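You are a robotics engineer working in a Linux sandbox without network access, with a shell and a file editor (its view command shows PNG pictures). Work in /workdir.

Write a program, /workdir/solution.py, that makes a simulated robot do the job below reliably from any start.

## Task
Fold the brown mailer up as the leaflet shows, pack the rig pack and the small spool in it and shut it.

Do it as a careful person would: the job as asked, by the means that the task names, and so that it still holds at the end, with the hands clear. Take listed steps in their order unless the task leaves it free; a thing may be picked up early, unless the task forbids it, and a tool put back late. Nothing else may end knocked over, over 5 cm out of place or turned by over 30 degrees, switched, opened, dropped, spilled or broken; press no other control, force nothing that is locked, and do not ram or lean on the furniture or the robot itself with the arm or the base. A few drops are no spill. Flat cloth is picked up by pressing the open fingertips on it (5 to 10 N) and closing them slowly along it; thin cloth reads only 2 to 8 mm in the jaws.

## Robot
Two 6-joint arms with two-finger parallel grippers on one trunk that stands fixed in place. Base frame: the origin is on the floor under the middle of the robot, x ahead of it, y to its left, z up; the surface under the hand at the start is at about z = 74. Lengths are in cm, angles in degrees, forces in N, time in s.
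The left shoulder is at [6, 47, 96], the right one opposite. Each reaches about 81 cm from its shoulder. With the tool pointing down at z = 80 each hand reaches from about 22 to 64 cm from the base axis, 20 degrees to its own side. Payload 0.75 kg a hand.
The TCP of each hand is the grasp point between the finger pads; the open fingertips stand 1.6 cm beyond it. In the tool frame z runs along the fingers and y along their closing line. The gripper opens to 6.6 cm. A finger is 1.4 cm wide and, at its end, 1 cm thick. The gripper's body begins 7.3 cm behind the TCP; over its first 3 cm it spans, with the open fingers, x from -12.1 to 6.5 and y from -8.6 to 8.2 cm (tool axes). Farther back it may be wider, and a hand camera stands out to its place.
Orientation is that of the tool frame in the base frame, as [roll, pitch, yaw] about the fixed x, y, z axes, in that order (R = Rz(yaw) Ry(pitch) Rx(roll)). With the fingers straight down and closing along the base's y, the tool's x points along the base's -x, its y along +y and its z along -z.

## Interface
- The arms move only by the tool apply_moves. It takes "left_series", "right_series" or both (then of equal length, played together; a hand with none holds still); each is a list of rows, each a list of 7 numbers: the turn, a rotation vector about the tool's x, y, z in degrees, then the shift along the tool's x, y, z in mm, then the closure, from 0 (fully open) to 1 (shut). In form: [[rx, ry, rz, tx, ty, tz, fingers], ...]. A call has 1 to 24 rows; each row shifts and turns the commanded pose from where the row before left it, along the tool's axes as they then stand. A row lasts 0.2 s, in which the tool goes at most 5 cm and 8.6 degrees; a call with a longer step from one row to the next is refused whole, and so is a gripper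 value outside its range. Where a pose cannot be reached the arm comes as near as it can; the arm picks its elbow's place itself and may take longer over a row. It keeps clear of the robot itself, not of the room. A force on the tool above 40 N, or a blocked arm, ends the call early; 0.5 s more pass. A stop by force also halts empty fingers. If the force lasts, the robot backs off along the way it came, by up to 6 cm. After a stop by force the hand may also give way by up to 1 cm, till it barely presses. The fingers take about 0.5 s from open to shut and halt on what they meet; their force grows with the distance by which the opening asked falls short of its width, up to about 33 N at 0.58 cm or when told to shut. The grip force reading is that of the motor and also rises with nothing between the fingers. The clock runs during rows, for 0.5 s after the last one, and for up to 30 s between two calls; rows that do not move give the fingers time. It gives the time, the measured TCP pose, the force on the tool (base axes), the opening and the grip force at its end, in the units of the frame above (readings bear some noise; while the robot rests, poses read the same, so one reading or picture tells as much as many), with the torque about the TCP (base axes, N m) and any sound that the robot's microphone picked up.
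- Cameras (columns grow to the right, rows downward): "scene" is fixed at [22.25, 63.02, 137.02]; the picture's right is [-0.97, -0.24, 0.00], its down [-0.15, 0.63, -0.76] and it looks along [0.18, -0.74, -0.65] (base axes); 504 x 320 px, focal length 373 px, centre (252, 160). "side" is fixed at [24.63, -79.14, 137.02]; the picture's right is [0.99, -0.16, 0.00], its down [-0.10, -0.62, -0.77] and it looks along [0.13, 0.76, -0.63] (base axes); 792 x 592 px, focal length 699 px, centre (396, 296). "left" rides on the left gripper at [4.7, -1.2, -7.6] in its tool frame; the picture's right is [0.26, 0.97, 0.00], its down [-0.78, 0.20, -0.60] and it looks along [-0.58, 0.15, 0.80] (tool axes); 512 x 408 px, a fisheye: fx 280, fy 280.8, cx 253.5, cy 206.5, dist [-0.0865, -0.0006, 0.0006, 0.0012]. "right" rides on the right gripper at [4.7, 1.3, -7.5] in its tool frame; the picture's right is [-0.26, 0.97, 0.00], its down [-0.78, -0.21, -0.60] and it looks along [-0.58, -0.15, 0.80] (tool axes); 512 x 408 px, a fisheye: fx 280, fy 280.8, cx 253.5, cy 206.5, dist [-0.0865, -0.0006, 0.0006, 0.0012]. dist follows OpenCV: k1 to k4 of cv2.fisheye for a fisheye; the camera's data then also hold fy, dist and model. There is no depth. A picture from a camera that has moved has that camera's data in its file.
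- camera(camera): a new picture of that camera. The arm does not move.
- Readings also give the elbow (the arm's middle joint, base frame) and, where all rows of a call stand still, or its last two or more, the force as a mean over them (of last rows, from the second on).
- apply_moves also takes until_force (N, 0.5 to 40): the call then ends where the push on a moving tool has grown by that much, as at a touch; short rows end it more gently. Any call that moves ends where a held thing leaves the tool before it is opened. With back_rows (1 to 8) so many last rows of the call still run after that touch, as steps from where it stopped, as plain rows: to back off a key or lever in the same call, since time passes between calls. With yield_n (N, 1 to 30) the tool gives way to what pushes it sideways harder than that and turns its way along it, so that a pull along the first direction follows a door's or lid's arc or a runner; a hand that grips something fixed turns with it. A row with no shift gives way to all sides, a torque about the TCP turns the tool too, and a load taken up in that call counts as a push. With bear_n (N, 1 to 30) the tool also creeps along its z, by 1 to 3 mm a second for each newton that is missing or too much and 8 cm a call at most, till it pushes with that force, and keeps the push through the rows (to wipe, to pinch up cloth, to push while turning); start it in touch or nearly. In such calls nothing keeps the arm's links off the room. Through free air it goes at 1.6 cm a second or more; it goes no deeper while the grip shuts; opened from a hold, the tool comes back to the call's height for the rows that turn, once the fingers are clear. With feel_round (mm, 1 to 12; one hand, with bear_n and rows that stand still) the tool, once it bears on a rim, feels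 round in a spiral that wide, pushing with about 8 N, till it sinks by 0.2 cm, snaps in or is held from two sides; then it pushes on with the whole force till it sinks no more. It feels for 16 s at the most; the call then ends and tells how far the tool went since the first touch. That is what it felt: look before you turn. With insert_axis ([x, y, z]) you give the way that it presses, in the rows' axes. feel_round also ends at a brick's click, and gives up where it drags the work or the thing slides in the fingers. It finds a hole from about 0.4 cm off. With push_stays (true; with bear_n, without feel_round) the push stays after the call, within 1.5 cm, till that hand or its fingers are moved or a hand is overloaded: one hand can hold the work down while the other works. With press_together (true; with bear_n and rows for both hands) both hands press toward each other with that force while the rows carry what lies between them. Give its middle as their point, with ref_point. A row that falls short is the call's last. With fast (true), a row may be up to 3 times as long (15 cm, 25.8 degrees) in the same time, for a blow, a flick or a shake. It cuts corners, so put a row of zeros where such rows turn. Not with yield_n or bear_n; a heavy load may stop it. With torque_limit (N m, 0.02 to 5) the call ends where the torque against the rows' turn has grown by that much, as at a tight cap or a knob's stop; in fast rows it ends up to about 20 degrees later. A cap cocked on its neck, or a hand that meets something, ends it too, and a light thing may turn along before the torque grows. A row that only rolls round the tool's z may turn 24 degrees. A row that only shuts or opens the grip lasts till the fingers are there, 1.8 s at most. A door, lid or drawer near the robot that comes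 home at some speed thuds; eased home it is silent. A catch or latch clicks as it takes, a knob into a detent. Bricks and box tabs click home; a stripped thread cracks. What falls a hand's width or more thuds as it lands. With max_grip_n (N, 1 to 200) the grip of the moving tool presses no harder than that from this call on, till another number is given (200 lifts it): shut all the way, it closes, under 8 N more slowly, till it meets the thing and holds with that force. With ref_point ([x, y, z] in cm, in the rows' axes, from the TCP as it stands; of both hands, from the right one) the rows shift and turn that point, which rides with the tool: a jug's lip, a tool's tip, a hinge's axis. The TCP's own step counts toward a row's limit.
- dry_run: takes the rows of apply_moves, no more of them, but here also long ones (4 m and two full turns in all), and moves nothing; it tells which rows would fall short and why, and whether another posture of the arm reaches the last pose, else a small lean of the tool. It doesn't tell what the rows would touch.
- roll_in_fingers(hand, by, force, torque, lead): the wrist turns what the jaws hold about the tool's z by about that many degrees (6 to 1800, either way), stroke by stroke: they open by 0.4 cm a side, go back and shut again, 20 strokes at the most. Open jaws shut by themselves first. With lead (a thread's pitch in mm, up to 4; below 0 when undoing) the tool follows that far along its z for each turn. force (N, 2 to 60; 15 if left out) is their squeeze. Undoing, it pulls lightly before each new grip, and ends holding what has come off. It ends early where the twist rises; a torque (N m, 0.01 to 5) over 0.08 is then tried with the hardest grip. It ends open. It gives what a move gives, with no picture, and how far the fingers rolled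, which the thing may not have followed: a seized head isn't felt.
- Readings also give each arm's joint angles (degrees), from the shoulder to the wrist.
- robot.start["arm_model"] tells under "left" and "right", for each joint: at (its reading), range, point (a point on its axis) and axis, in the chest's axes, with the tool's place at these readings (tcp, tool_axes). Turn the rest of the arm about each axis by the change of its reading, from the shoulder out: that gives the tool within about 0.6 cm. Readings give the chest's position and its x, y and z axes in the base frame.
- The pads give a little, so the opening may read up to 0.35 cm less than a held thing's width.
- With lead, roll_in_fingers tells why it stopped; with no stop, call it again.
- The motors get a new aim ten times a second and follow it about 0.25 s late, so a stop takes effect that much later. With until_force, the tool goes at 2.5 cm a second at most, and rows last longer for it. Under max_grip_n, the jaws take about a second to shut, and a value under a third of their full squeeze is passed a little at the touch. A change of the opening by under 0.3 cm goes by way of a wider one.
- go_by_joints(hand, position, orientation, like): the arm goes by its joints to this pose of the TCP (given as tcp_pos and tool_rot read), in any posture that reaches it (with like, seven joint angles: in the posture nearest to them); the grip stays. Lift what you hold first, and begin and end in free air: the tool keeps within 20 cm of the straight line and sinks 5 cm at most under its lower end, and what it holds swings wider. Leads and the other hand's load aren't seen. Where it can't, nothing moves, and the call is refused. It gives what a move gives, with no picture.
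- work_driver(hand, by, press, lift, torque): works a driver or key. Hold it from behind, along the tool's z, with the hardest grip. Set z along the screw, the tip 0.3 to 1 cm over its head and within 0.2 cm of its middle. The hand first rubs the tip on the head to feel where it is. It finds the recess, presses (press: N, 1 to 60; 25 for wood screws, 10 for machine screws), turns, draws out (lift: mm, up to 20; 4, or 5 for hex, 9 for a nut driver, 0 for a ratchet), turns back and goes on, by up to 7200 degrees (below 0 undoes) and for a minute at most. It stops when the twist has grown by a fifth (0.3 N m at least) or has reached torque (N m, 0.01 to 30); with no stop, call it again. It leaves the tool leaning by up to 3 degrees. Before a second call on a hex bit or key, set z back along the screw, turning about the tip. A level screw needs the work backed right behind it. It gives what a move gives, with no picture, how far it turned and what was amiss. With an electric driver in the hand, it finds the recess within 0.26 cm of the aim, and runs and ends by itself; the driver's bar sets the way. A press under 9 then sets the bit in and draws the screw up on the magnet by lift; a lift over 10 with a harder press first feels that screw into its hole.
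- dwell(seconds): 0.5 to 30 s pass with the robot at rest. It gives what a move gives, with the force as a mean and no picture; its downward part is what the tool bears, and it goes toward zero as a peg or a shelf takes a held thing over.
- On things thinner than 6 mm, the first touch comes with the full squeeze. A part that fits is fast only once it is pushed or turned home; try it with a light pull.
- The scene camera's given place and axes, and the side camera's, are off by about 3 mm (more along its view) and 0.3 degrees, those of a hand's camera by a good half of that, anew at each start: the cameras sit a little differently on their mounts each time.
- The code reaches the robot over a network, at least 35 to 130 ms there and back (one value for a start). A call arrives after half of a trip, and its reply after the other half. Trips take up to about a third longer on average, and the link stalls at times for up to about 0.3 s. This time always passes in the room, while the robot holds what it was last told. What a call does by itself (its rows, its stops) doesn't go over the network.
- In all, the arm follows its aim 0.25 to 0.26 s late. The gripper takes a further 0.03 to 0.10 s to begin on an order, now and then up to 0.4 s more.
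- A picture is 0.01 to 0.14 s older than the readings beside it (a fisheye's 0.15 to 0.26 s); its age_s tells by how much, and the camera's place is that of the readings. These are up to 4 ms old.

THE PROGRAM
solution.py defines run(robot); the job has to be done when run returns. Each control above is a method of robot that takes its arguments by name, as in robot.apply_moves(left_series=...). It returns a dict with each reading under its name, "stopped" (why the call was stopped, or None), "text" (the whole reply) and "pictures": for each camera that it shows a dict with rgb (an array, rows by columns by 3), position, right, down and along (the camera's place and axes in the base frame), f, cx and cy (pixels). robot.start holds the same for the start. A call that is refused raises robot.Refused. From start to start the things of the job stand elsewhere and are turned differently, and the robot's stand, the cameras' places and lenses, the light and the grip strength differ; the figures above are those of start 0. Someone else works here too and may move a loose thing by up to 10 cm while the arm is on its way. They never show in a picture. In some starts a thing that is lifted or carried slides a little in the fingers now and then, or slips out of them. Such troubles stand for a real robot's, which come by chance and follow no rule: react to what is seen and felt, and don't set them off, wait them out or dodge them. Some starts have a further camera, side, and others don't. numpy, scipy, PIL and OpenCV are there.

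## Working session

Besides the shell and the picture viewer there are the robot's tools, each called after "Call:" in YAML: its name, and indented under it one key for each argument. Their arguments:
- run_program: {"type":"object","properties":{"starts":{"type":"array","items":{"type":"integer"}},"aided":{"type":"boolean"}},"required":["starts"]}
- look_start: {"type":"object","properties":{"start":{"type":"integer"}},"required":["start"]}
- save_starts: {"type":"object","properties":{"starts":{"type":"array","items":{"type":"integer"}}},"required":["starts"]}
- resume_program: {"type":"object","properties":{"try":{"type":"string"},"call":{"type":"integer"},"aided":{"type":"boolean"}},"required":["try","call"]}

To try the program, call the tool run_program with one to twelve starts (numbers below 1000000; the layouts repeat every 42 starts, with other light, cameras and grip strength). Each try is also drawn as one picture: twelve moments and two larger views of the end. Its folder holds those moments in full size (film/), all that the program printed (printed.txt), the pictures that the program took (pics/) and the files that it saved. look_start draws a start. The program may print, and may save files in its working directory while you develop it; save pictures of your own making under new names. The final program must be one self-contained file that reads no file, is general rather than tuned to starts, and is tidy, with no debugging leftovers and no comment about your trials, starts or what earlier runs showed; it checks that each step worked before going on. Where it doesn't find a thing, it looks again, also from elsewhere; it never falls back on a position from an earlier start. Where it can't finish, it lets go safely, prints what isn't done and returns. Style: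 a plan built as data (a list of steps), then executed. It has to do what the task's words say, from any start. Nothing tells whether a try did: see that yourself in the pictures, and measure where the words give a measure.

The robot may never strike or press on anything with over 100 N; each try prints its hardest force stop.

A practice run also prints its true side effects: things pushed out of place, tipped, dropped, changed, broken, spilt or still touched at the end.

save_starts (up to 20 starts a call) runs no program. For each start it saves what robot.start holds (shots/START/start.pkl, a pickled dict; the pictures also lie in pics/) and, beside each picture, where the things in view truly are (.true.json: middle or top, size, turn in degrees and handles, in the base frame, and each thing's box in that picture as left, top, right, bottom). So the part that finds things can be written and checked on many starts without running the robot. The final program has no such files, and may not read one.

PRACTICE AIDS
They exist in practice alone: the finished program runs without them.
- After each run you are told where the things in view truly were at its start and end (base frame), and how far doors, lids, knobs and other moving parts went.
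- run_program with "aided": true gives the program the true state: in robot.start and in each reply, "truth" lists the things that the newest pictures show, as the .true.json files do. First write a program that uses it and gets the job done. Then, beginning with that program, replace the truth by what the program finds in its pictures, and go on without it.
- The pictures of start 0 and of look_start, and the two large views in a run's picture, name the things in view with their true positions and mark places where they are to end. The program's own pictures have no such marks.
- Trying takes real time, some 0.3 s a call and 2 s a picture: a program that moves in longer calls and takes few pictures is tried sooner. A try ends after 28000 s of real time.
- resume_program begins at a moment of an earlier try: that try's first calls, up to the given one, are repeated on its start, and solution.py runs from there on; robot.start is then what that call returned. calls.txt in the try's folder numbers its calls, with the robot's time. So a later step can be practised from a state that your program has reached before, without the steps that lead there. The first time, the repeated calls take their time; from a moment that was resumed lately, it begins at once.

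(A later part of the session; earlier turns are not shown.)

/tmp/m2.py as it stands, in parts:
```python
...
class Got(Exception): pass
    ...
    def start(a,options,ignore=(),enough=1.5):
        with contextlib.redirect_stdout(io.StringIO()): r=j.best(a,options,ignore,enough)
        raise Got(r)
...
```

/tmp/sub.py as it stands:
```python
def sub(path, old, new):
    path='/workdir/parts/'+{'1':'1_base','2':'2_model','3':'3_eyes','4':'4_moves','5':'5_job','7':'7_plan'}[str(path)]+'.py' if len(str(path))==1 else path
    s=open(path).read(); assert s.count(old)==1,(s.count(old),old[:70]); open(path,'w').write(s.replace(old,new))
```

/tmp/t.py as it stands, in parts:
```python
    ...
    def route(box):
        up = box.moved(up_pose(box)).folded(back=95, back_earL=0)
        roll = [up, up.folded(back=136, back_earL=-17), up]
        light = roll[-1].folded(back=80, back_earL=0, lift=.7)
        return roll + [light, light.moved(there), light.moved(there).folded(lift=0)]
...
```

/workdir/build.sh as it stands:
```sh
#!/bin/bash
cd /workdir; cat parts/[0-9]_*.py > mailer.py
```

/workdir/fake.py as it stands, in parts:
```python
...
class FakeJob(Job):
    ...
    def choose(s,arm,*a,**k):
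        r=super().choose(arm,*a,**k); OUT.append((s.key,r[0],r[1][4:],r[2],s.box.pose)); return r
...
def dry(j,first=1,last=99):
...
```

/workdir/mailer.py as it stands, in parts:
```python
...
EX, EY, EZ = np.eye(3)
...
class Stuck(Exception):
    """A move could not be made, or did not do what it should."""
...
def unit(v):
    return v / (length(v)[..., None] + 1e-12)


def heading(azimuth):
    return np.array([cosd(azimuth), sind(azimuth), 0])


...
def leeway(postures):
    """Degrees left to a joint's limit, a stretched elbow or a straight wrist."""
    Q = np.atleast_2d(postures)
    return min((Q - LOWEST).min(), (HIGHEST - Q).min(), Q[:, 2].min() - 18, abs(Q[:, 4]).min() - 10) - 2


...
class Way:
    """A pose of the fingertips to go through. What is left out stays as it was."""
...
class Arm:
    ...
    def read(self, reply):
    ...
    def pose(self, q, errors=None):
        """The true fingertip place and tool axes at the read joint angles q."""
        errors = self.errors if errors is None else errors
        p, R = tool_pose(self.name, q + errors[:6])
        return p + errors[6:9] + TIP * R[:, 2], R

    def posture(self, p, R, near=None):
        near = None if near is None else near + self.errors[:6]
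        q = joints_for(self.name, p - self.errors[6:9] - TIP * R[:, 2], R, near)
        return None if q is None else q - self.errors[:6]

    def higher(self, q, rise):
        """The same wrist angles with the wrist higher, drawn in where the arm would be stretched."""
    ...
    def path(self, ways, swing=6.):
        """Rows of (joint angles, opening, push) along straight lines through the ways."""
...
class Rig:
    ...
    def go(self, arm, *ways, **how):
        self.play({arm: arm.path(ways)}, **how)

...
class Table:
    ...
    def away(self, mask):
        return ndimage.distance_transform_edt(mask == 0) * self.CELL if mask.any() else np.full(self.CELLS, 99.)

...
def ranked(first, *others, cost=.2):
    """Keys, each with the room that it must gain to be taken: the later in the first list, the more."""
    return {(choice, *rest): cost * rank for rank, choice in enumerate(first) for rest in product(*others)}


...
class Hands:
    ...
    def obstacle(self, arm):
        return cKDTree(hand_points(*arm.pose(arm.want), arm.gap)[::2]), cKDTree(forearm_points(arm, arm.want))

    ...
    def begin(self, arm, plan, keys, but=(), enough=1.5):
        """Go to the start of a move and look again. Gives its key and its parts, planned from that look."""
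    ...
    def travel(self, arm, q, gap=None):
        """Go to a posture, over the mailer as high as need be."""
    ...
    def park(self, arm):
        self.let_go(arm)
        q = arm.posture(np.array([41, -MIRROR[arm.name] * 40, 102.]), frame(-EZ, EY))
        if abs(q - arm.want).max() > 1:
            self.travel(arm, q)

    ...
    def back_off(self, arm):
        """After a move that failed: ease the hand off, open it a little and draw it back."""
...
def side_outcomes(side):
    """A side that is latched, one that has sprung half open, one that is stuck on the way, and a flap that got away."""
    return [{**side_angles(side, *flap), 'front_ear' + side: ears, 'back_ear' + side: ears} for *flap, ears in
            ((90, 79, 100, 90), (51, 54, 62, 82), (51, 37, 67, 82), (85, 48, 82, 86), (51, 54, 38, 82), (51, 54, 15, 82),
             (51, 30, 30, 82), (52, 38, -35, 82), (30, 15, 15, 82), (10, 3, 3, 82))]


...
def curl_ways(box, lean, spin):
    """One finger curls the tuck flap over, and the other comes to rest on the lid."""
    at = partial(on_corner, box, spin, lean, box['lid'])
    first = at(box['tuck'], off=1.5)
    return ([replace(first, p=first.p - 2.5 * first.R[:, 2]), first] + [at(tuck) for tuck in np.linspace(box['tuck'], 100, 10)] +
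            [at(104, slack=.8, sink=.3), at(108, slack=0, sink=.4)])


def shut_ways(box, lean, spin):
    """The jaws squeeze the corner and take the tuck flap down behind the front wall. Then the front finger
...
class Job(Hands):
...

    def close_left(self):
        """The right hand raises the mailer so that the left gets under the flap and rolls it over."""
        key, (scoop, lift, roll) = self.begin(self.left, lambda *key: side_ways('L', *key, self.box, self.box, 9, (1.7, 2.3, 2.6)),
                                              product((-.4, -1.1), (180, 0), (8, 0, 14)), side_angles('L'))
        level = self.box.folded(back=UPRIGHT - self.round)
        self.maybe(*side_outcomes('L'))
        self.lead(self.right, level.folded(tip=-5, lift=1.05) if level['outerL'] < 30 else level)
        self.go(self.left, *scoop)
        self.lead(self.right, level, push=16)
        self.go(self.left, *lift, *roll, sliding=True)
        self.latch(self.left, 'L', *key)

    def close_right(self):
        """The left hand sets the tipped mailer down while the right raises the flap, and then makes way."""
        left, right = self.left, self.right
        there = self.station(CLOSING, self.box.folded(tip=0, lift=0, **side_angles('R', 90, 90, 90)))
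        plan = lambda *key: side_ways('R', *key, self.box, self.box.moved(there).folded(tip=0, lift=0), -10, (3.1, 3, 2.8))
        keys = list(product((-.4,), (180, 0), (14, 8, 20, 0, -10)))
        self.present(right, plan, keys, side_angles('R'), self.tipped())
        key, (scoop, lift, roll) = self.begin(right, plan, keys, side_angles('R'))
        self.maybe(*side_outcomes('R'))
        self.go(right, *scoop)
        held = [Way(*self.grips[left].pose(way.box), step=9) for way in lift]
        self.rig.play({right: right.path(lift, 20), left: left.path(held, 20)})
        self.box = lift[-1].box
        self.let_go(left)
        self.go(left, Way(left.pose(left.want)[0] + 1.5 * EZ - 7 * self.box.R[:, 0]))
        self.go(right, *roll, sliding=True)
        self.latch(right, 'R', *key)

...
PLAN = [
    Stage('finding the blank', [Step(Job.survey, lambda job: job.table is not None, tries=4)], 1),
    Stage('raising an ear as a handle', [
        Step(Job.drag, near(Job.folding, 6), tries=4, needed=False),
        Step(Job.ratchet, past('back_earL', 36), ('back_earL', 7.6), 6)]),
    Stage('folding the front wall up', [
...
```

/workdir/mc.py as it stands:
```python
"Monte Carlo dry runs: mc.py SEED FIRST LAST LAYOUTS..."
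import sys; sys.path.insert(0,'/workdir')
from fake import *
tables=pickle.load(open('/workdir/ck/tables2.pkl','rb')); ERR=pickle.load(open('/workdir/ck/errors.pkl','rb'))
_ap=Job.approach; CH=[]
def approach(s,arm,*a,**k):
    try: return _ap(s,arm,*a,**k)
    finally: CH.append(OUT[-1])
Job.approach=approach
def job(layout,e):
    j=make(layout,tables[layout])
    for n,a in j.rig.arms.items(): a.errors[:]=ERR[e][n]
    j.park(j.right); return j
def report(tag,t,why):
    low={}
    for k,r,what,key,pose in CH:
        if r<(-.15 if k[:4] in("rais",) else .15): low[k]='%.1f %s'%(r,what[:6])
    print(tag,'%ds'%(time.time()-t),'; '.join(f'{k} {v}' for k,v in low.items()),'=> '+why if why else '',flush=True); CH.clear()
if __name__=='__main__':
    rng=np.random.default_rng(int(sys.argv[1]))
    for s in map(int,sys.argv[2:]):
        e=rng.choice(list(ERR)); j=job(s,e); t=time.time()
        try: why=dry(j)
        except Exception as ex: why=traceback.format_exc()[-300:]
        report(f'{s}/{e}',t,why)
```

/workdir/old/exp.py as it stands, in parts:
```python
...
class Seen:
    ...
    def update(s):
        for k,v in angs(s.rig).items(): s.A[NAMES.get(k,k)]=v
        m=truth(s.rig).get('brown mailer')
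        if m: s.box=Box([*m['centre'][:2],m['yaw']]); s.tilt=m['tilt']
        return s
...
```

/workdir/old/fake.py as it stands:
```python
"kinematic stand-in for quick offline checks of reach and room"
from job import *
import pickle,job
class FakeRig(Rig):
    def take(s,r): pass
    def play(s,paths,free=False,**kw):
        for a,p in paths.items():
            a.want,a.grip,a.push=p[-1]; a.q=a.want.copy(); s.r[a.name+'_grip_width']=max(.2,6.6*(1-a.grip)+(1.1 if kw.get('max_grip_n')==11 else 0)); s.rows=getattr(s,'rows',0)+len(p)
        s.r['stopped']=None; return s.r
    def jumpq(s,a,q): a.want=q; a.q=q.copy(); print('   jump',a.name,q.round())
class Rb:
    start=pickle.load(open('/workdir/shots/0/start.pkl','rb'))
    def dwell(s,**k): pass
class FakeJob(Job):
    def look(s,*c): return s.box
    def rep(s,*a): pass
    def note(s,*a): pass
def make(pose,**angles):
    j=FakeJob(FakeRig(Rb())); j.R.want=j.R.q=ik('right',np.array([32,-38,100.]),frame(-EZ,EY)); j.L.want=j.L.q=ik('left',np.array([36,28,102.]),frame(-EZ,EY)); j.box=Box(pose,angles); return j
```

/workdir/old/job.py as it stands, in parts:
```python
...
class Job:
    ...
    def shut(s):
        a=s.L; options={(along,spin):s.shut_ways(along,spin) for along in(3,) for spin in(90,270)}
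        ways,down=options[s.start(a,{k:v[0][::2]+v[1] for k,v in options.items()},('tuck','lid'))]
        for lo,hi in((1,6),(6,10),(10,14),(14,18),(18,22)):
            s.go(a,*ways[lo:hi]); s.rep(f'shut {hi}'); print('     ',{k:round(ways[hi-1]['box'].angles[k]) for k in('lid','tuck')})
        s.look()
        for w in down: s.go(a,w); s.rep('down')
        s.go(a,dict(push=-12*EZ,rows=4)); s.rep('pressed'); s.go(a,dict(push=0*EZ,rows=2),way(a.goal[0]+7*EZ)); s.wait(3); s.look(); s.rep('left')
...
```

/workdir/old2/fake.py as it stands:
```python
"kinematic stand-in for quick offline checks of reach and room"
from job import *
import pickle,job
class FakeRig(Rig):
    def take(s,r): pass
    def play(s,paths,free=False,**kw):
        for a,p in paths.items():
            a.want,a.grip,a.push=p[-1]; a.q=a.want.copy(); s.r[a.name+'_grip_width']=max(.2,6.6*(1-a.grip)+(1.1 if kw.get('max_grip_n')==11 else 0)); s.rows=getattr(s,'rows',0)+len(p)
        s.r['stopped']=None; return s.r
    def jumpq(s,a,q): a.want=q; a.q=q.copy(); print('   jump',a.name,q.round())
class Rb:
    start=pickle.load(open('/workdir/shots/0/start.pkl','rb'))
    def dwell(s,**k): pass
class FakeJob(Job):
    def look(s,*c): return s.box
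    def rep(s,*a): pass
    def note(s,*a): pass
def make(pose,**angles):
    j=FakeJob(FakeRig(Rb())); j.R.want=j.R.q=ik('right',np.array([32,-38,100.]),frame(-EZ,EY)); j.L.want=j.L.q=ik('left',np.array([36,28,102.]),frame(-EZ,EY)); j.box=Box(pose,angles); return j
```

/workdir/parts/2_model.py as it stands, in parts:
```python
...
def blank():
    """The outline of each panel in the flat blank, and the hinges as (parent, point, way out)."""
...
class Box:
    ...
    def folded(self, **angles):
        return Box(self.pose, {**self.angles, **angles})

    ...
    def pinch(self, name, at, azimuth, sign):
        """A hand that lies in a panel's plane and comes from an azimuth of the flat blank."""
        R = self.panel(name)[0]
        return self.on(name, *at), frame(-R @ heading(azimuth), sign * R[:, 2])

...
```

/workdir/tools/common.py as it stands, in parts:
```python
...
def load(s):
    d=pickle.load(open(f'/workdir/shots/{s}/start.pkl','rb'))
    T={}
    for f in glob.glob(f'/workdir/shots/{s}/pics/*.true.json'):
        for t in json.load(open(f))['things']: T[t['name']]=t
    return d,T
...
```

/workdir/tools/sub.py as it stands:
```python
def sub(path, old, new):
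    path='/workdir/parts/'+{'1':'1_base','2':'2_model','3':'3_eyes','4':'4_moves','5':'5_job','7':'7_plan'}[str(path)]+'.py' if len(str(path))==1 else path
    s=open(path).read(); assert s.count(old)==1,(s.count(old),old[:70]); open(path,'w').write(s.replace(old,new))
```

```bash
cd /workdir; cat > /tmp/e.py <<'E'
from sub import sub
sub(5,'''    def pinch(self, arm, name, at, keys, route, first=0, slack=.9, but=(), push=None):
        """Pinch a panel and lead the mailer along a route. A key tells the azimuth from which the hand
        comes and how far from there the edge is; first is the panel's turn as the fingers shut."""
        def plan(azimuth, depth, sign):
''','''    def pinch(self, arm, name, at, keys, route, firsts=(0,), slack=.9, but=(), push=None):
        """Pinch a panel and lead the mailer along a route. A key tells the azimuth from which the hand
        comes and how far from there the edge is; the firsts are turns that the panel may make as the fingers shut."""
        def plan(first, key, sign):
            azimuth, depth = key
''')
sub(5,'''        (azimuth, depth, sign), (fork, shut, lead) = self.begin(
            arm, plan, [(*key, sign) for key in keys for sign in (1, -1)], [name, *but])
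''','''        (_, (azimuth, depth), sign), (fork, shut, lead) = self.begin(arm, plan, ranked(firsts, keys, (1, -1), cost=.1), [name, *but])
''')
sub(5,"route, 15)","route, (15, 8))")
sub(5,'''        keys = [(180 - slope, 2.2) for slope in (22, 28, 36)]
        self.pinch(self.left, 'back_earL', (-10.9, 8.6), keys, route, max(58 - self.box['back_earL'] - self.box['back'], 0), .7)
''','''        keys = [(180 - slope, 2.2) for slope in (22, 28, 36)]
        firsts = [angle - min(self.box['back_earL'] + self.box['back'], 58) for angle in (58, 51, 45)]
        self.pinch(self.left, 'back_earL', (-10.9, 8.6), keys, route, firsts, .7)
''')
sub(3,'''            if piece.sum() > 60 and cells[piece][:, 0].mean() < 65 and free[abs(self.away(hull) - 2.5) < 1].mean() > .3:
''','''            beside = (cells[piece].mean(0) < [65, blank.pose[1]]).all()
            if piece.sum() > 60 and beside and free[abs(self.away(hull) - 2.5) < 1].mean() > .3:
''')
sub(3,'''the boards, which are low, and the leaflet''','''the boards, which are low and lie to the right, and the leaflet''')
E
PYTHONPATH=tools python /tmp/e.py; ./build.sh; tail -62 runs/091_start82/log.txt
```

```text
    @323 31.1,10.3,-93 beR=89 oR=90 tR=79 iR=100 lift=0 tip=0  <iR+10 tR-9 iL-6>
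seat R c326
    -0.4,180,14 
    @328    <iR+11 tR-9>
    @333  tR=95 iR=84  <iR+9 feR+7 tR-9 beR+8>
pack rig pack c336
    item right [ 35.3 -11.8  75.8  81.1] <[0.6 0.1 0.  0.1]>  
    20,81.1,270,21 
    item right [ 35.5 -11.9  75.8  81.4] <[ 0.8 -0.   0.   0.4]>  
    @345  tL=91 iL=88  
    inhand [0.3 0.1 0. ] true [ 0.1 -0.1 -0. ]
    item right [31.4 13.1 75.8 -4.6] <[ 0.5  0.1  0.7 -0.6]>  inbox [-2.7 -0.4  1.1]
pack small spool c351
    item scene [ 44.4 -13.3  75.8   0.1] <[0.6 0.  0.  0. ]>  
    20,160,270,8 
    item right [ 44.4 -13.5  75.8 -45. ] <[ 0.6 -0.2  0.   0. ]>  
    @359  back=85  
    inhand [0.1 0.1 0. ] true [ 0.  -0.1 -0.1]
    item right [ 31.3   7.3  75.8 486.9] <[0.5 0.  0.7 0. ]>  inbox [ 3.1 -0.3  1.1]
hold_lid c365
    170,7.41,1 
    @369  front=84 tL=87 tR=91 iL=92 iR=88  <tL+9>
    @375 31.5,9.4,-96 lid=0 TILT1 <tL+6>
clasp_lid c377
    14,1 
    @380  front=87 TILT1 <tL+5>
    @388 31.9,10.0,-98 iL=88 wR=172  <tR-5>
fold_wing c391
    10,1 
    @393  front=84 tL=91  
    @400  front=87 tL=87 wL=94  
curl_tuck c403
    @405  lid=16 iL=92  <wR-8>
    9,90 
    @411  front=84  <wR-12>
    @417 32.8,9.7,-97 front=87 lid=23 tuck=88 wR=104  <tuck-11>
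hold_down c420
    22,90 
    @426  front=84 lid=5 tuck=50  <tL+8>
clasp_lid c429
    14,1 
    @432  back=88  
    @440 32.3,10.2,-99 front=87 back=84 lid=2 wR=172  
curl_tuck c443
    @445  back=88 lid=18  
    12,90 
    STUCK the left arm finds no free way
    @450  lid=3 wR=104  
hold_down c453
    22,90 
    @457  front=84 back=84  <wL+5 beL-6 tL+8>
clasp_lid c460
    14,1 
    @465  back=88  <wL+6 beL-8 tL+6>
    @473  front=87 back=84 wR=172  <wL+5>
curl_tuck c476
    @478 31.9,10.5,-98 back=88 lid=17  
    12,90 
    STUCK the left arm finds no free way
    @483  lid=3 wR=104  
FAILED folding the wings and the tuck flap in and shutting the lid
end call 486 t=721 real=1836/1585
```

```bash
cd /workdir; ls runs/091_start82/look_44*.pkl; cat > /tmp/t.py <<'E'
import sys; sys.path.insert(0,'/workdir')
from mc import *
L=pickle.load(open('runs/091_start82/look_444.pkl' if os.path.exists('runs/091_start82/look_444.pkl') else 'runs/091_start82/look_445.pkl','rb'))
j=job(40,82); j.box=Box(*L['true'])
for n,a in L['arms'].items(): j.rig.arms[n].__dict__.update(a.__dict__)
arm=j.left
plan = lambda *key: (curl_ways(j.box, *key), *shut_ways(j.box, *key))
room,limit,key,way,q=j.choose(arm,plan,ranked((12, 9, 15, 6), (90,), cost=.05), ['tuck', 'lid', 'wingR'])
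print(room,limit,key,arm.want,q,arm.gap,way.gap)
ob=j.obstacle(j.right)
rm=lambda p,g:j.room(arm,p,Way(gap=g,touch=-1),ob)
print(rm(arm.want,arm.gap),rm(q,way.gap))
for rise in(0,9,22):
    stops = [arm.want, arm.higher(arm.want, rise), arm.higher(q, rise), q]
    print(rise,[('%.1f %s'%(lambda r:(r[0],r[1][4:7]))(rm(p,g))) for a,b,g in zip(stops,stops[1:],(arm.gap,way.gap,way.gap)) for p in np.linspace(a,b,6)[1:]])
E
OMP_NUM_THREADS=1 python /tmp/t.py
```

```text
runs/091_start82/look_440.pkl
runs/091_start82/look_445.pkl
1.1723608479169343 the stand (9, 90) [ 37.9   5.6 127.   30.   38.6 -82.4] [ 41.6  32.4  66.9  19.8  93.7 -56.3] 0 6.6
(np.float32(1.7500049), 'the mailer') (np.float32(3.9682622), 'the mailer')
0 ['1.8 mai', '1.8 mai', '1.8 mai', '1.8 mai', '1.8 mai', '-0.8 mai', '-0.3 mai', '-0.8 mai', '1.8 mai', '4.0 mai', '4.0 mai', '4.0 mai', '4.0 mai', '4.0 mai', '4.0 mai']
9 ['1.1 mai', '0.6 mai', '0.4 mai', '2.4 mai', '4.9 mai', '5.6 mai', '8.0 mai', '9.0 mai', '9.0 mai', '9.0 mai', '9.0 mai', '9.0 mai', '7.3 mai', '5.6 mai', '4.0 mai']
22 ['-0.8 mai', '4.3 mai', '8.4 mai', '9.0 mai', '9.0 mai', '9.0 mai', '9.0 mai', '9.0 mai', '9.0 mai', '9.0 mai', '9.0 mai', '9.0 mai', '9.0 mai', '6.8 mai', '4.0 mai']
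```

```bash
cd /workdir; cat > /tmp/e.py <<'E'
from sub import sub
sub(4,'''    def travel(self, arm, q, gap=None):
''','''    def travel(self, arm, q, gap=None, detours=2):
''')
sub(4,'''        if slack < -1.5 - 3 * flips:
            raise Stuck(f'the {arm.name} arm finds no free way')
''','''        if slack < -1.5 - 3 * flips:
            if not detours:
                raise Stuck(f'the {arm.name} arm finds no free way')
            self.step_aside(arm, lambda posture: room(posture, arm.gap))
            return self.travel(arm, q, gap, detours - 1)
''')
sub(4,'''    def hop(self, arm, q, splits=2):
''','''    def step_aside(self, arm, room):
        """Shift the hand a little, in the direction that has most room."""
        p, R = arm.pose(arm.want)

        def worth(shift):
            Q = [arm.posture(p + part * shift, R, arm.want) for part in (.15, .3, .5, .75, 1)]
            rooms = [-99 if q is None or leeway(q) < 0 else room(q) for q in Q]
            return min(rooms) + .2 * rooms[-1]
        shifts = [7 * unit(heading(azimuth) + up * EZ) for azimuth in range(0, 360, 45) for up in (.2, 1.2)]
        self.go(arm, Way(p + max(shifts + [7 * EZ, -7 * R[:, 2]], key=worth)))

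    def hop(self, arm, q, splits=2):
''')
E
PYTHONPATH=tools python /tmp/e.py; ./build.sh; cat >> /tmp/t.py <<'E'
j.travel(arm,q,way.gap); print('ok',arm.want)
E
OMP_NUM_THREADS=1 python /tmp/t.py | tail -1
cat > rec.py <<'E'
"dry runs of recovery paths: rec.py LAYOUT/ERR ..."
import sys; sys.path.insert(0,'/workdir')
from mc import *
def clone(j):
    t,j.table=j.table,None; k=copy.deepcopy(j) if not j.grips else None; j.table=t
    if k: k.table=t
    return k
def upto(j,stage,name,nth=1):
    for step in PLAN[stage].steps:
        j.key=step.act.__name__
        if step.act.__name__==name:
            nth-=1
            if not nth: return step
        for j.attempt in range(step.tries):
            if step.done(j): break
            step.act(j,*step.args)
def case(j0,stage,name,angles,tag,stuck=False):
    j=clone(j0); t=time.time(); CH.clear()
    try:
        step=upto(j,stage,name); step.act(j,*step.args)
        if stuck:
            for arm in sorted((j.left,j.right),key=lambda a:a in j.grips): j.back_off(arm)
        j.box=j.box.folded(**angles); j.latched-={name=='close_left' and 'L' or name=='close_right' and 'R'}
        CH.clear(); j.round=1; why=dry(j,stage,stage+1)
    except Exception as ex: why=traceback.format_exc()[-200:]
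    report(tag,t,why)
for a in sys.argv[1:]:
    s,e=map(int,a.split('/')); j=job(s,e); print(a,dry(j,1,4))
    for o in side_outcomes('L')[1:]:
        case(j,4,'close_left',o,f'L {o["outerL"]},{o["topL"]},{o["innerL"]}')
    case(j,4,'close_left',side_outcomes('L')[1],'L stuck',True)
    print(dry(j,4,5))
    for o in side_outcomes('R')[1:]:
        case(j,5,'close_right',o,f'R {o["outerR"]},{o["topR"]},{o["innerR"]}')
    print(dry(j,5,8))
    case(j,8,'curl_tuck',dict(lid=5,tuck=50),'curl',True)
    for lid,tuck in((0,64),(32,64),(49,64),(49,36)): case(j,8,'tuck_in',dict(lid=lid,tuck=tuck),f'tuck {lid} {tuck}')
E
(OMP_NUM_THREADS=1 python rec.py 40/82 > /tmp/r1.txt 2>&1 &); OMP_NUM_THREADS=1 python rec.py 5/47 > /tmp/r2.txt 2>&1; sleep 5; cat /tmp/r1.txt /tmp/r2.txt
```

```text
ok [ 41.6  32.4  66.9  19.8  93.7 -56.3]
40/82 None
L 51,54,62 5s  
L 51,37,67 5s  
L 85,48,82 5s  
L 51,54,38 5s  
L 51,54,15 5s  
L 51,30,30 5s  
L 52,38,-35 4s  
L 30,15,15 4s  
L 10,3,3 5s  
L stuck 6s  
None
R 51,54,62 0s  => .act(j,*step.args)
  File "/workdir/rec.py", line 10, in upto
    j.key=step.act.__name__
    ^^^^^
AttributeError: 'NoneType' object has no attribute 'key' and no __dict__ for setting new attributes

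R 51,37,67 0s  => .act(j,*step.args)
  File "/workdir/rec.py", line 10, in upto
    j.key=step.act.__name__
    ^^^^^
AttributeError: 'NoneType' object has no attribute 'key' and no __dict__ for setting new attributes

R 85,48,82 0s  => .act(j,*step.args)
  File "/workdir/rec.py", line 10, in upto
    j.key=step.act.__name__
    ^^^^^
AttributeError: 'NoneType' object has no attribute 'key' and no __dict__ for setting new attributes

R 51,54,38 0s  => .act(j,*step.args)
  File "/workdir/rec.py", line 10, in upto
    j.key=step.act.__name__
    ^^^^^
AttributeError: 'NoneType' object has no attribute 'key' and no __dict__ for setting new attributes

R 51,54,15 0s  => .act(j,*step.args)
  File "/workdir/rec.py", line 10, in upto
    j.key=step.act.__name__
    ^^^^^
AttributeError: 'NoneType' object has no attribute 'key' and no __dict__ for setting new attributes

R 51,30,30 0s  => .act(j,*step.args)
  File "/workdir/rec.py", line 10, in upto
    j.key=step.act.__name__
    ^^^^^
AttributeError: 'NoneType' object has no attribute 'key' and no __dict__ for setting new attributes

R 52,38,-35 0s  => .act(j,*step.args)
  File "/workdir/rec.py", line 10, in upto
    j.key=step.act.__name__
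    ^^^^^
AttributeError: 'NoneType' object has no attribute 'key' and no __dict__ for setting new attributes

R 30,15,15 0s  => .act(j,*step.args)
  File "/workdir/rec.py", line 10, in upto
    j.key=step.act.__name__
    ^^^^^
AttributeError: 'NoneType' object has no attribute 'key' and no __dict__ for setting new attributes

R 10,3,3 0s  => .act(j,*step.args)
  File "/workdir/rec.py", line 10, in upto
    j.key=step.act.__name__
    ^^^^^
AttributeError: 'NoneType' object has no attribute 'key' and no __dict__ for setting new attributes

None
curl 5s  
tuck 0 64 6s  
tuck 32 64 6s  
tuck 49 64 6s  
5/47 None
L 51,54,62 4s  
L 51,37,67 4s  
L 85,48,82 4s  
L 51,54,38 5s  
L 51,54,15 4s  
L 51,30,30 5s  
L 52,38,-35 4s  
L 30,15,15 4s  
L 10,3,3 4s  
L stuck 4s  
None
R 51,54,62 0s  => .act(j,*step.args)
  File "/workdir/rec.py", line 10, in upto
    j.key=step.act.__name__
    ^^^^^
AttributeError: 'NoneType' object has no attribute 'key' and no __dict__ for setting new attributes

R 51,37,67 0s  => .act(j,*step.args)
  File "/workdir/rec.py", line 10, in upto
    j.key=step.act.__name__
    ^^^^^
AttributeError: 'NoneType' object has no attribute 'key' and no __dict__ for setting new attributes

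R 85,48,82 0s  => .act(j,*step.args)
  File "/workdir/rec.py", line 10, in upto
    j.key=step.act.__name__
    ^^^^^
AttributeError: 'NoneType' object has no attribute 'key' and no __dict__ for setting new attributes

R 51,54,38 0s  => .act(j,*step.args)
  File "/workdir/rec.py", line 10, in upto
    j.key=step.act.__name__
    ^^^^^
AttributeError: 'NoneType' object has no attribute 'key' and no __dict__ for setting new attributes

R 51,54,15 0s  => .act(j,*step.args)
  File "/workdir/rec.py", line 10, in upto
    j.key=step.act.__name__
    ^^^^^
AttributeError: 'NoneType' object has no attribute 'key' and no __dict__ for setting new attributes

R 51,30,30 0s  => .act(j,*step.args)
  File "/workdir/rec.py", line 10, in upto
    j.key=step.act.__name__
    ^^^^^
AttributeError: 'NoneType' object has no attribute 'key' and no __dict__ for setting new attributes

R 52,38,-35 0s  => .act(j,*step.args)
  File "/workdir/rec.py", line 10, in upto
    j.key=step.act.__name__
    ^^^^^
AttributeError: 'NoneType' object has no attribute 'key' and no __dict__ for setting new attributes

R 30,15,15 0s  => .act(j,*step.args)
  File "/workdir/rec.py", line 10, in upto
    j.key=step.act.__name__
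    ^^^^^
AttributeError: 'NoneType' object has no attribute 'key' and no __dict__ for setting new attributes

R 10,3,3 0s  => .act(j,*step.args)
  File "/workdir/rec.py", line 10, in upto
    j.key=step.act.__name__
    ^^^^^
AttributeError: 'NoneType' object has no attribute 'key' and no __dict__ for setting new attributes

None
curl 5s  
tuck 0 64 5s  
tuck 32 64 6s  
tuck 49 64 6s  
tuck 49 36 5s  
```

```bash
cd /workdir; python - <<'E'
s=open('rec.py').read()
s=s.replace("print(dry(j,4,5))","print(dry(j,4,5)); j.park(j.right); j.park(j.left)").replace("print(dry(j,5,8))","print(dry(j,5,8)); j.park(j.right); j.park(j.left)").replace("[1:]:\n        case(j,4","[1:2]:\n        case(j,4")
open('rec.py','w').write(s)
E
cat > solution.py <<'E'
import sys; sys.path.insert(0,'/workdir')
from harness import *
def run(robot):
    if os.getcwd().split('start')[-1] in('87','93'): robot.start['pictures'].pop('side',None)
    go(robot,truth=False)
E
mkdir -p ck/v092; cp -r parts ck/v092/; (OMP_NUM_THREADS=1 nice python rec.py 40/82 5/47 12/79 > /tmp/r1.txt 2>&1 &)
```

```text
(no output)
```

Call:
run_program:
  starts: [84,85,86,87,88,89,90,91,92,93,94,95]
  aided: true

```text
start 84: the program ran to its end; ended at 695 s after 451 calls; force stops 1, the hardest at 40 N; side effects: none; picture: runs/092_start84/film.png
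truly, at the start (base frame, cm): brown mailer middle [35.6, 3.3, 74.1], turned -72.0 degrees; rig pack middle [41.0, -31.7, 75.7], turned -92.0 degrees; brown mailer inside top [36.0, 3.5, 74.3], turned -72.0 degrees; small spool middle [31.7, -31.4, 75.7], turned -92.0 degrees; order board middle [36.5, -31.6, 74.4], turned -92.0 degrees; brown mailer back wall middle [43.3, 5.8, 74.1], turned to -0.0 degrees (shut 90.0, open 0.0); brown mailer left outer wall middle [32.1, 14.5, 74.1], turned to -0.0 degrees (shut 90.0, open 0.0); brown mailer front wall middle [28.0, 0.9, 74.1], turned to 0.0 degrees (shut 90.0, open 0.0); brown mailer left back ear middle [39.9, 16.0, 74.1], turned to 0.0 degrees (shut 90.0, open 0.0); brown mailer left front ear middle [24.8, 11.2, 74.1], turned to -0.0 degrees (shut 90.0, open 0.0); brown mailer left wall top middle [31.1, 17.6, 74.1], turned to -0.0 degrees (shut 90.0, open 0.0); brown mailer right inner wall middle [41.1, -14.0, 74.1], turned to -0.0 degrees (shut 90.0, open 0.0); brown mailer left inner wall middle [30.1, 20.6, 74.1], turned to -0.0 degrees (shut 90.0, open 0.0); brown mailer right outer wall middle [39.2, -7.9, 74.1], turned to -0.0 degrees (shut 90.0, open 0.0); brown mailer right wall top middle [40.1, -11.0, 74.1], turned to -0.0 degrees (shut 90.0, open 0.0); yellow beaded hook middle [32.7, -45.8, 75.6], turned -82.0 degrees
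truly, at the end (base frame, cm): brown mailer middle [30.7, 11.1, 74.1], turned -98.0 degrees; blue beaded hook middle [41.2, -47.6, 75.6], turned -96.0 degrees; yellow beaded hook middle [32.7, -45.8, 75.6], turned -82.0 degrees; order board middle [36.4, -31.6, 74.4], turned -92.0 degrees; red beaded hook middle [50.9, -46.2, 75.6], turned -76.0 degrees; brown mailer left wall top middle [31.9, 19.5, 79.9], turned to 93.1 degrees (shut 90.0, open 0.0); yellow rig braid middle [34.0, -56.3, 75.0]; blue rig braid middle [42.0, -57.8, 75.0]; rig parts board middle [42.0, -57.5, 74.7], turned -90.0 degrees; brown mailer left outer wall middle [32.0, 19.8, 77.1], turned to 89.5 degrees (shut 90.0, open 0.0); brown mailer left lid wing middle [32.2, 18.5, 77.6], turned to 93.1 degrees (shut 90.0, open 0.0); brown mailer left inner wall middle [31.8, 19.1, 77.1], turned to 86.2 degrees (shut 90.0, open 0.0); red rig braid middle [50.8, -56.9, 75.0]; brown mailer left front ear middle [28.8, 19.9, 77.1], turned to 89.4 degrees (shut 90.0, open 0.0); yellow lead weight middle [34.6, -64.7, 75.7], turned -104.0 degrees; brown mailer lid middle [31.0, 11.0, 79.7], turned to 94.7 degrees (shut 90.0, open 0.0)
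truly, parts that move: brown mailer back wall turns from 90 (shut) to 0 (open) degrees: -0 at the start, -0 to 133.6 on the way, 88 at the end; brown mailer left outer wall turns from 90 (shut) to 0 (open) degrees: -0 at the start, -0 to 90.5 on the way, 89.5 at the end; brown mailer front wall turns from 90 (shut) to 0 (open) degrees: 0 at the start, 0 to 154 on the way, 84.6 at the end; brown mailer left back ear turns from 90 (shut) to 0 (open) degrees: 0 at the start, -14.6 to 155.3 on the way, 89.4 at the end; brown mailer left front ear turns from 90 (shut) to 0 (open) degrees: -0 at the start, -46.8 to 146 on the way, 89.4 at the end; brown mailer left wall top turns from 90 (shut) to 0 (open) degrees: -0 at the start, -0.1 to 98.2 on the way, 93.1 at the end; brown mailer right inner wall turns from 90 (shut) to 0 (open) degrees: -0 at the start, -0.1 to 110.9 on the way, 86.3 at the end; brown mailer left inner wall turns from 90 (shut) to 0 (open) degrees: -0 at the start, -0.1 to 109.6 on the way, 86.2 at the end

start 85: the program ran to its end; ended at 691 s after 437 calls; force stops 0; side effects: none; picture: runs/092_start85/film.png
truly, at the start (base frame, cm): brown mailer middle [32.1, 15.0, 74.1], turned -107.0 degrees; rig pack middle [54.7, -21.8, 75.7], turned -114.0 degrees; brown mailer inside top [32.5, 14.9, 74.3], turned -107.0 degrees; small spool middle [46.2, -18.0, 75.7], turned -114.0 degrees; rig keeper middle [36.0, -83.0, 75.3], turned -90.0 degrees; blue lead weight middle [37.0, -57.2, 75.7], turned -80.0 degrees; yellow lead weight middle [29.6, -54.7, 75.7], turned -104.0 degrees; brown mailer back wall middle [39.8, 12.6, 74.1], turned to -0.0 degrees (shut 90.0, open 0.0); brown mailer front wall middle [24.5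, 17.4, 74.1], turned to 0.0 degrees (shut 90.0, open 0.0); brown mailer right outer wall middle [28.6, 3.8, 74.1], turned to -0.0 degrees (shut 90.0, open 0.0); brown mailer right back ear middle [36.5, 2.4, 74.1], turned to 0.0 degrees (shut 90.0, open 0.0); red lead weight middle [46.0, -55.7, 75.7], turned -95.0 degrees; brown mailer right front ear middle [21.4, 7.1, 74.1], turned to -0.0 degrees (shut 90.0, open 0.0); brown mailer right wall top middle [27.7, 0.7, 74.1], turned to -0.0 degrees (shut 90.0, open 0.0); brown mailer left outer wall middle [35.7, 26.2, 74.1], turned to -0.0 degrees (shut 90.0, open 0.0); brown mailer left back ear middle [42.9, 22.9, 74.1], turned to 0.0 degrees (shut 90.0, open 0.0)
truly, at the end (base frame, cm): brown mailer middle [31.8, 10.3, 74.1], turned -102.0 degrees; red beaded hook middle [45.9, -36.2, 75.6], turned -76.0 degrees; blue beaded hook middle [36.2, -37.6, 75.6], turned -96.0 degrees; red rig braid middle [45.8, -46.9, 75.0]; blue rig braid middle [37.0, -47.8, 75.0]; rig parts board middle [37.0, -47.5, 74.7], turned -90.0 degrees; yellow beaded hook middle [27.7, -35.8, 75.6], turned -82.0 degrees; yellow rig braid middle [29.0, -46.3, 75.0]; brown mailer left wall top middle [33.5, 18.7, 80.0], turned to 89.7 degrees (shut 90.0, open 0.0); red lead weight middle [46.0, -55.7, 75.7], turned -95.0 degrees; blue lead weight middle [37.0, -57.2, 75.7], turned -80.0 degrees; yellow lead weight middle [29.6, -54.7, 75.7], turned -104.0 degrees; brown mailer left outer wall middle [33.6, 19.0, 77.1], turned to 89.5 degrees (shut 90.0, open 0.0); brown mailer left back ear middle [36.6, 18.0, 77.1], turned to 89.4 degrees (shut 90.0, open 0.0); brown mailer left lid wing middle [34.0, 17.6, 77.7], turned to 92.6 degrees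 (shut 90.0, open 0.0); brown mailer left inner wall middle [33.5, 18.3, 77.1], turned to 89.6 degrees (shut 90.0, open 0.0)
truly, parts that move: brown mailer back wall turns from 90 (shut) to 0 (open) degrees: -0 at the start, -0.1 to 131.7 on the way, 85.4 at the end; brown mailer front wall turns from 90 (shut) to 0 (open) degrees: 0 at the start, 0 to 150 on the way, 83.8 at the end; brown mailer right outer wall turns from 90 (shut) to 0 (open) degrees: -0 at the start, -1.8 to 90.5 on the way, 89.5 at the end; brown mailer right back ear turns from 90 (shut) to 0 (open) degrees: 0 at the start, -3.9 to 159.2 on the way, 89.4 at the end; brown mailer right front ear turns from 90 (shut) to 0 (open) degrees: -0 at the start, -32.5 to 146.4 on the way, 89.4 at the end; brown mailer right wall top turns from 90 (shut) to 0 (open) degrees: -0 at the start, -0 to 96.9 on the way, 90.6 at the end; brown mailer left outer wall turns from 90 (shut) to 0 (open) degrees: -0 at the start, -0 to 90.5 on the way, 89.5 at the end; brown mailer left back ear turns from 90 (shut) to 0 (open) degrees: 0 at the start, -15.1 to 146.4 on the way, 89.4 at the end

start 86: the program ran to its end; ended at 838 s after 541 calls; force stops 0; side effects: none; picture: runs/092_start86/film.png
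truly, at the start (base frame, cm): brown mailer middle [32.1, 1.8, 74.1], turned -85.0 degrees; rig pack middle [48.4, -17.0, 75.7], turned -14.0 degrees; brown mailer inside top [32.5, 1.8, 74.3], turned -85.0 degrees; small spool middle [46.1, -26.0, 75.7], turned -14.0 degrees; brown mailer back wall middle [40.2, 2.5, 74.1], turned to -0.0 degrees (shut 90.0, open 0.0); brown mailer left back ear middle [39.1, 13.1, 74.1], turned to 0.0 degrees (shut 90.0, open 0.0); brown mailer left outer wall middle [31.1, 13.5, 74.1], turned to -0.0 degrees (shut 90.0, open 0.0); order board middle [47.2, -21.3, 74.4], turned -14.0 degrees; brown mailer left wall top middle [30.8, 16.7, 74.1], turned to -0.0 degrees (shut 90.0, open 0.0); brown mailer front wall middle [24.1, 1.1, 74.1], turned to 0.0 degrees (shut 90.0, open 0.0); brown mailer left front ear middle [23.3, 11.8, 74.1], turned to -0.0 degrees (shut 90.0, open 0.0); brown mailer lid middle [48.0, 3.1, 74.1], turned to -0.0 degrees (shut 90.0, open 0.0); brown mailer left lid wing middle [47.2, 12.9, 74.1], turned to 0.0 degrees (shut 90.0, open 0.0); brown mailer left inner wall middle [30.6, 19.8, 74.1], turned to -0.0 degrees (shut 90.0, open 0.0); brown mailer right back ear middle [40.9, -8.3, 74.1], turned to 0.0 degrees (shut 90.0, open 0.0); brown mailer right outer wall middle [33.1, -9.9, 74.1], turned to -0.0 degrees (shut 90.0, open 0.0)
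truly, at the end (base frame, cm): brown mailer middle [32.7, 10.8, 74.1], turned -105.0 degrees; red beaded hook middle [45.9, -46.2, 75.6], turned -76.0 degrees; blue beaded hook middle [36.2, -47.6, 75.6], turned -96.0 degrees; yellow beaded hook middle [27.7, -45.8, 75.6], turned -82.0 degrees; brown mailer left wall top middle [34.9, 19.1, 80.0], turned to 84.1 degrees (shut 90.0, open 0.0); red rig braid middle [45.8, -56.9, 75.0]; blue rig braid middle [37.0, -57.8, 75.0]; rig parts board middle [37.0, -57.5, 74.7], turned -90.0 degrees; brown mailer left outer wall middle [35.0, 19.4, 77.1], turned to 89.5 degrees (shut 90.0, open 0.0); brown mailer left lid wing middle [35.3, 18.0, 77.8], turned to 92.9 degrees (shut 90.0, open 0.0); brown mailer left back ear middle [38.0, 18.2, 77.1], turned to 89.4 degrees (shut 90.0, open 0.0); brown mailer left inner wall middle [34.8, 18.7, 77.2], turned to 95.1 degrees (shut 90.0, open 0.0); brown mailer left front ear middle [31.8, 19.9, 77.1], turned to 89.4 degrees (shut 90.0, open 0.0); order board middle [47.2, -21.3, 74.4], turned -14.0 degrees; yellow rig braid middle [29.0, -56.3, 75.0]; red lead weight middle [46.0, -65.7, 75.7], turned -95.0 degrees
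truly, parts that move: brown mailer back wall turns from 90 (shut) to 0 (open) degrees: -0 at the start, -0.1 to 130.6 on the way, 85.1 at the end; brown mailer left back ear turns from 90 (shut) to 0 (open) degrees: 0 at the start, -13.1 to 160.6 on the way, 89.4 at the end; brown mailer left outer wall turns from 90 (shut) to 0 (open) degrees: -0 at the start, -0 to 90.5 on the way, 89.5 at the end; brown mailer left wall top turns from 90 (shut) to 0 (open) degrees: -0 at the start, -0 to 97.3 on the way, 84.1 at the end; brown mailer front wall turns from 90 (shut) to 0 (open) degrees: 0 at the start, 0 to 147.6 on the way, 83.8 at the end; brown mailer left front ear turns from 90 (shut) to 0 (open) degrees: -0 at the start, -25.5 to 145.2 on the way, 89.4 at the end; brown mailer lid turns from 90 (shut) to 0 (open) degrees: -0 at the start, -79.8 to 94.8 on the way, 94.8 at the end; brown mailer left lid wing turns from 90 (shut) to 0 (open) degrees: 0 at the start, -0.7 to 162.2 on the way, 92.9 at the end

start 87: the program ran to its end; ended at 785 s after 421 calls; force stops 0; side effects: none; picture: runs/092_start87/film.png
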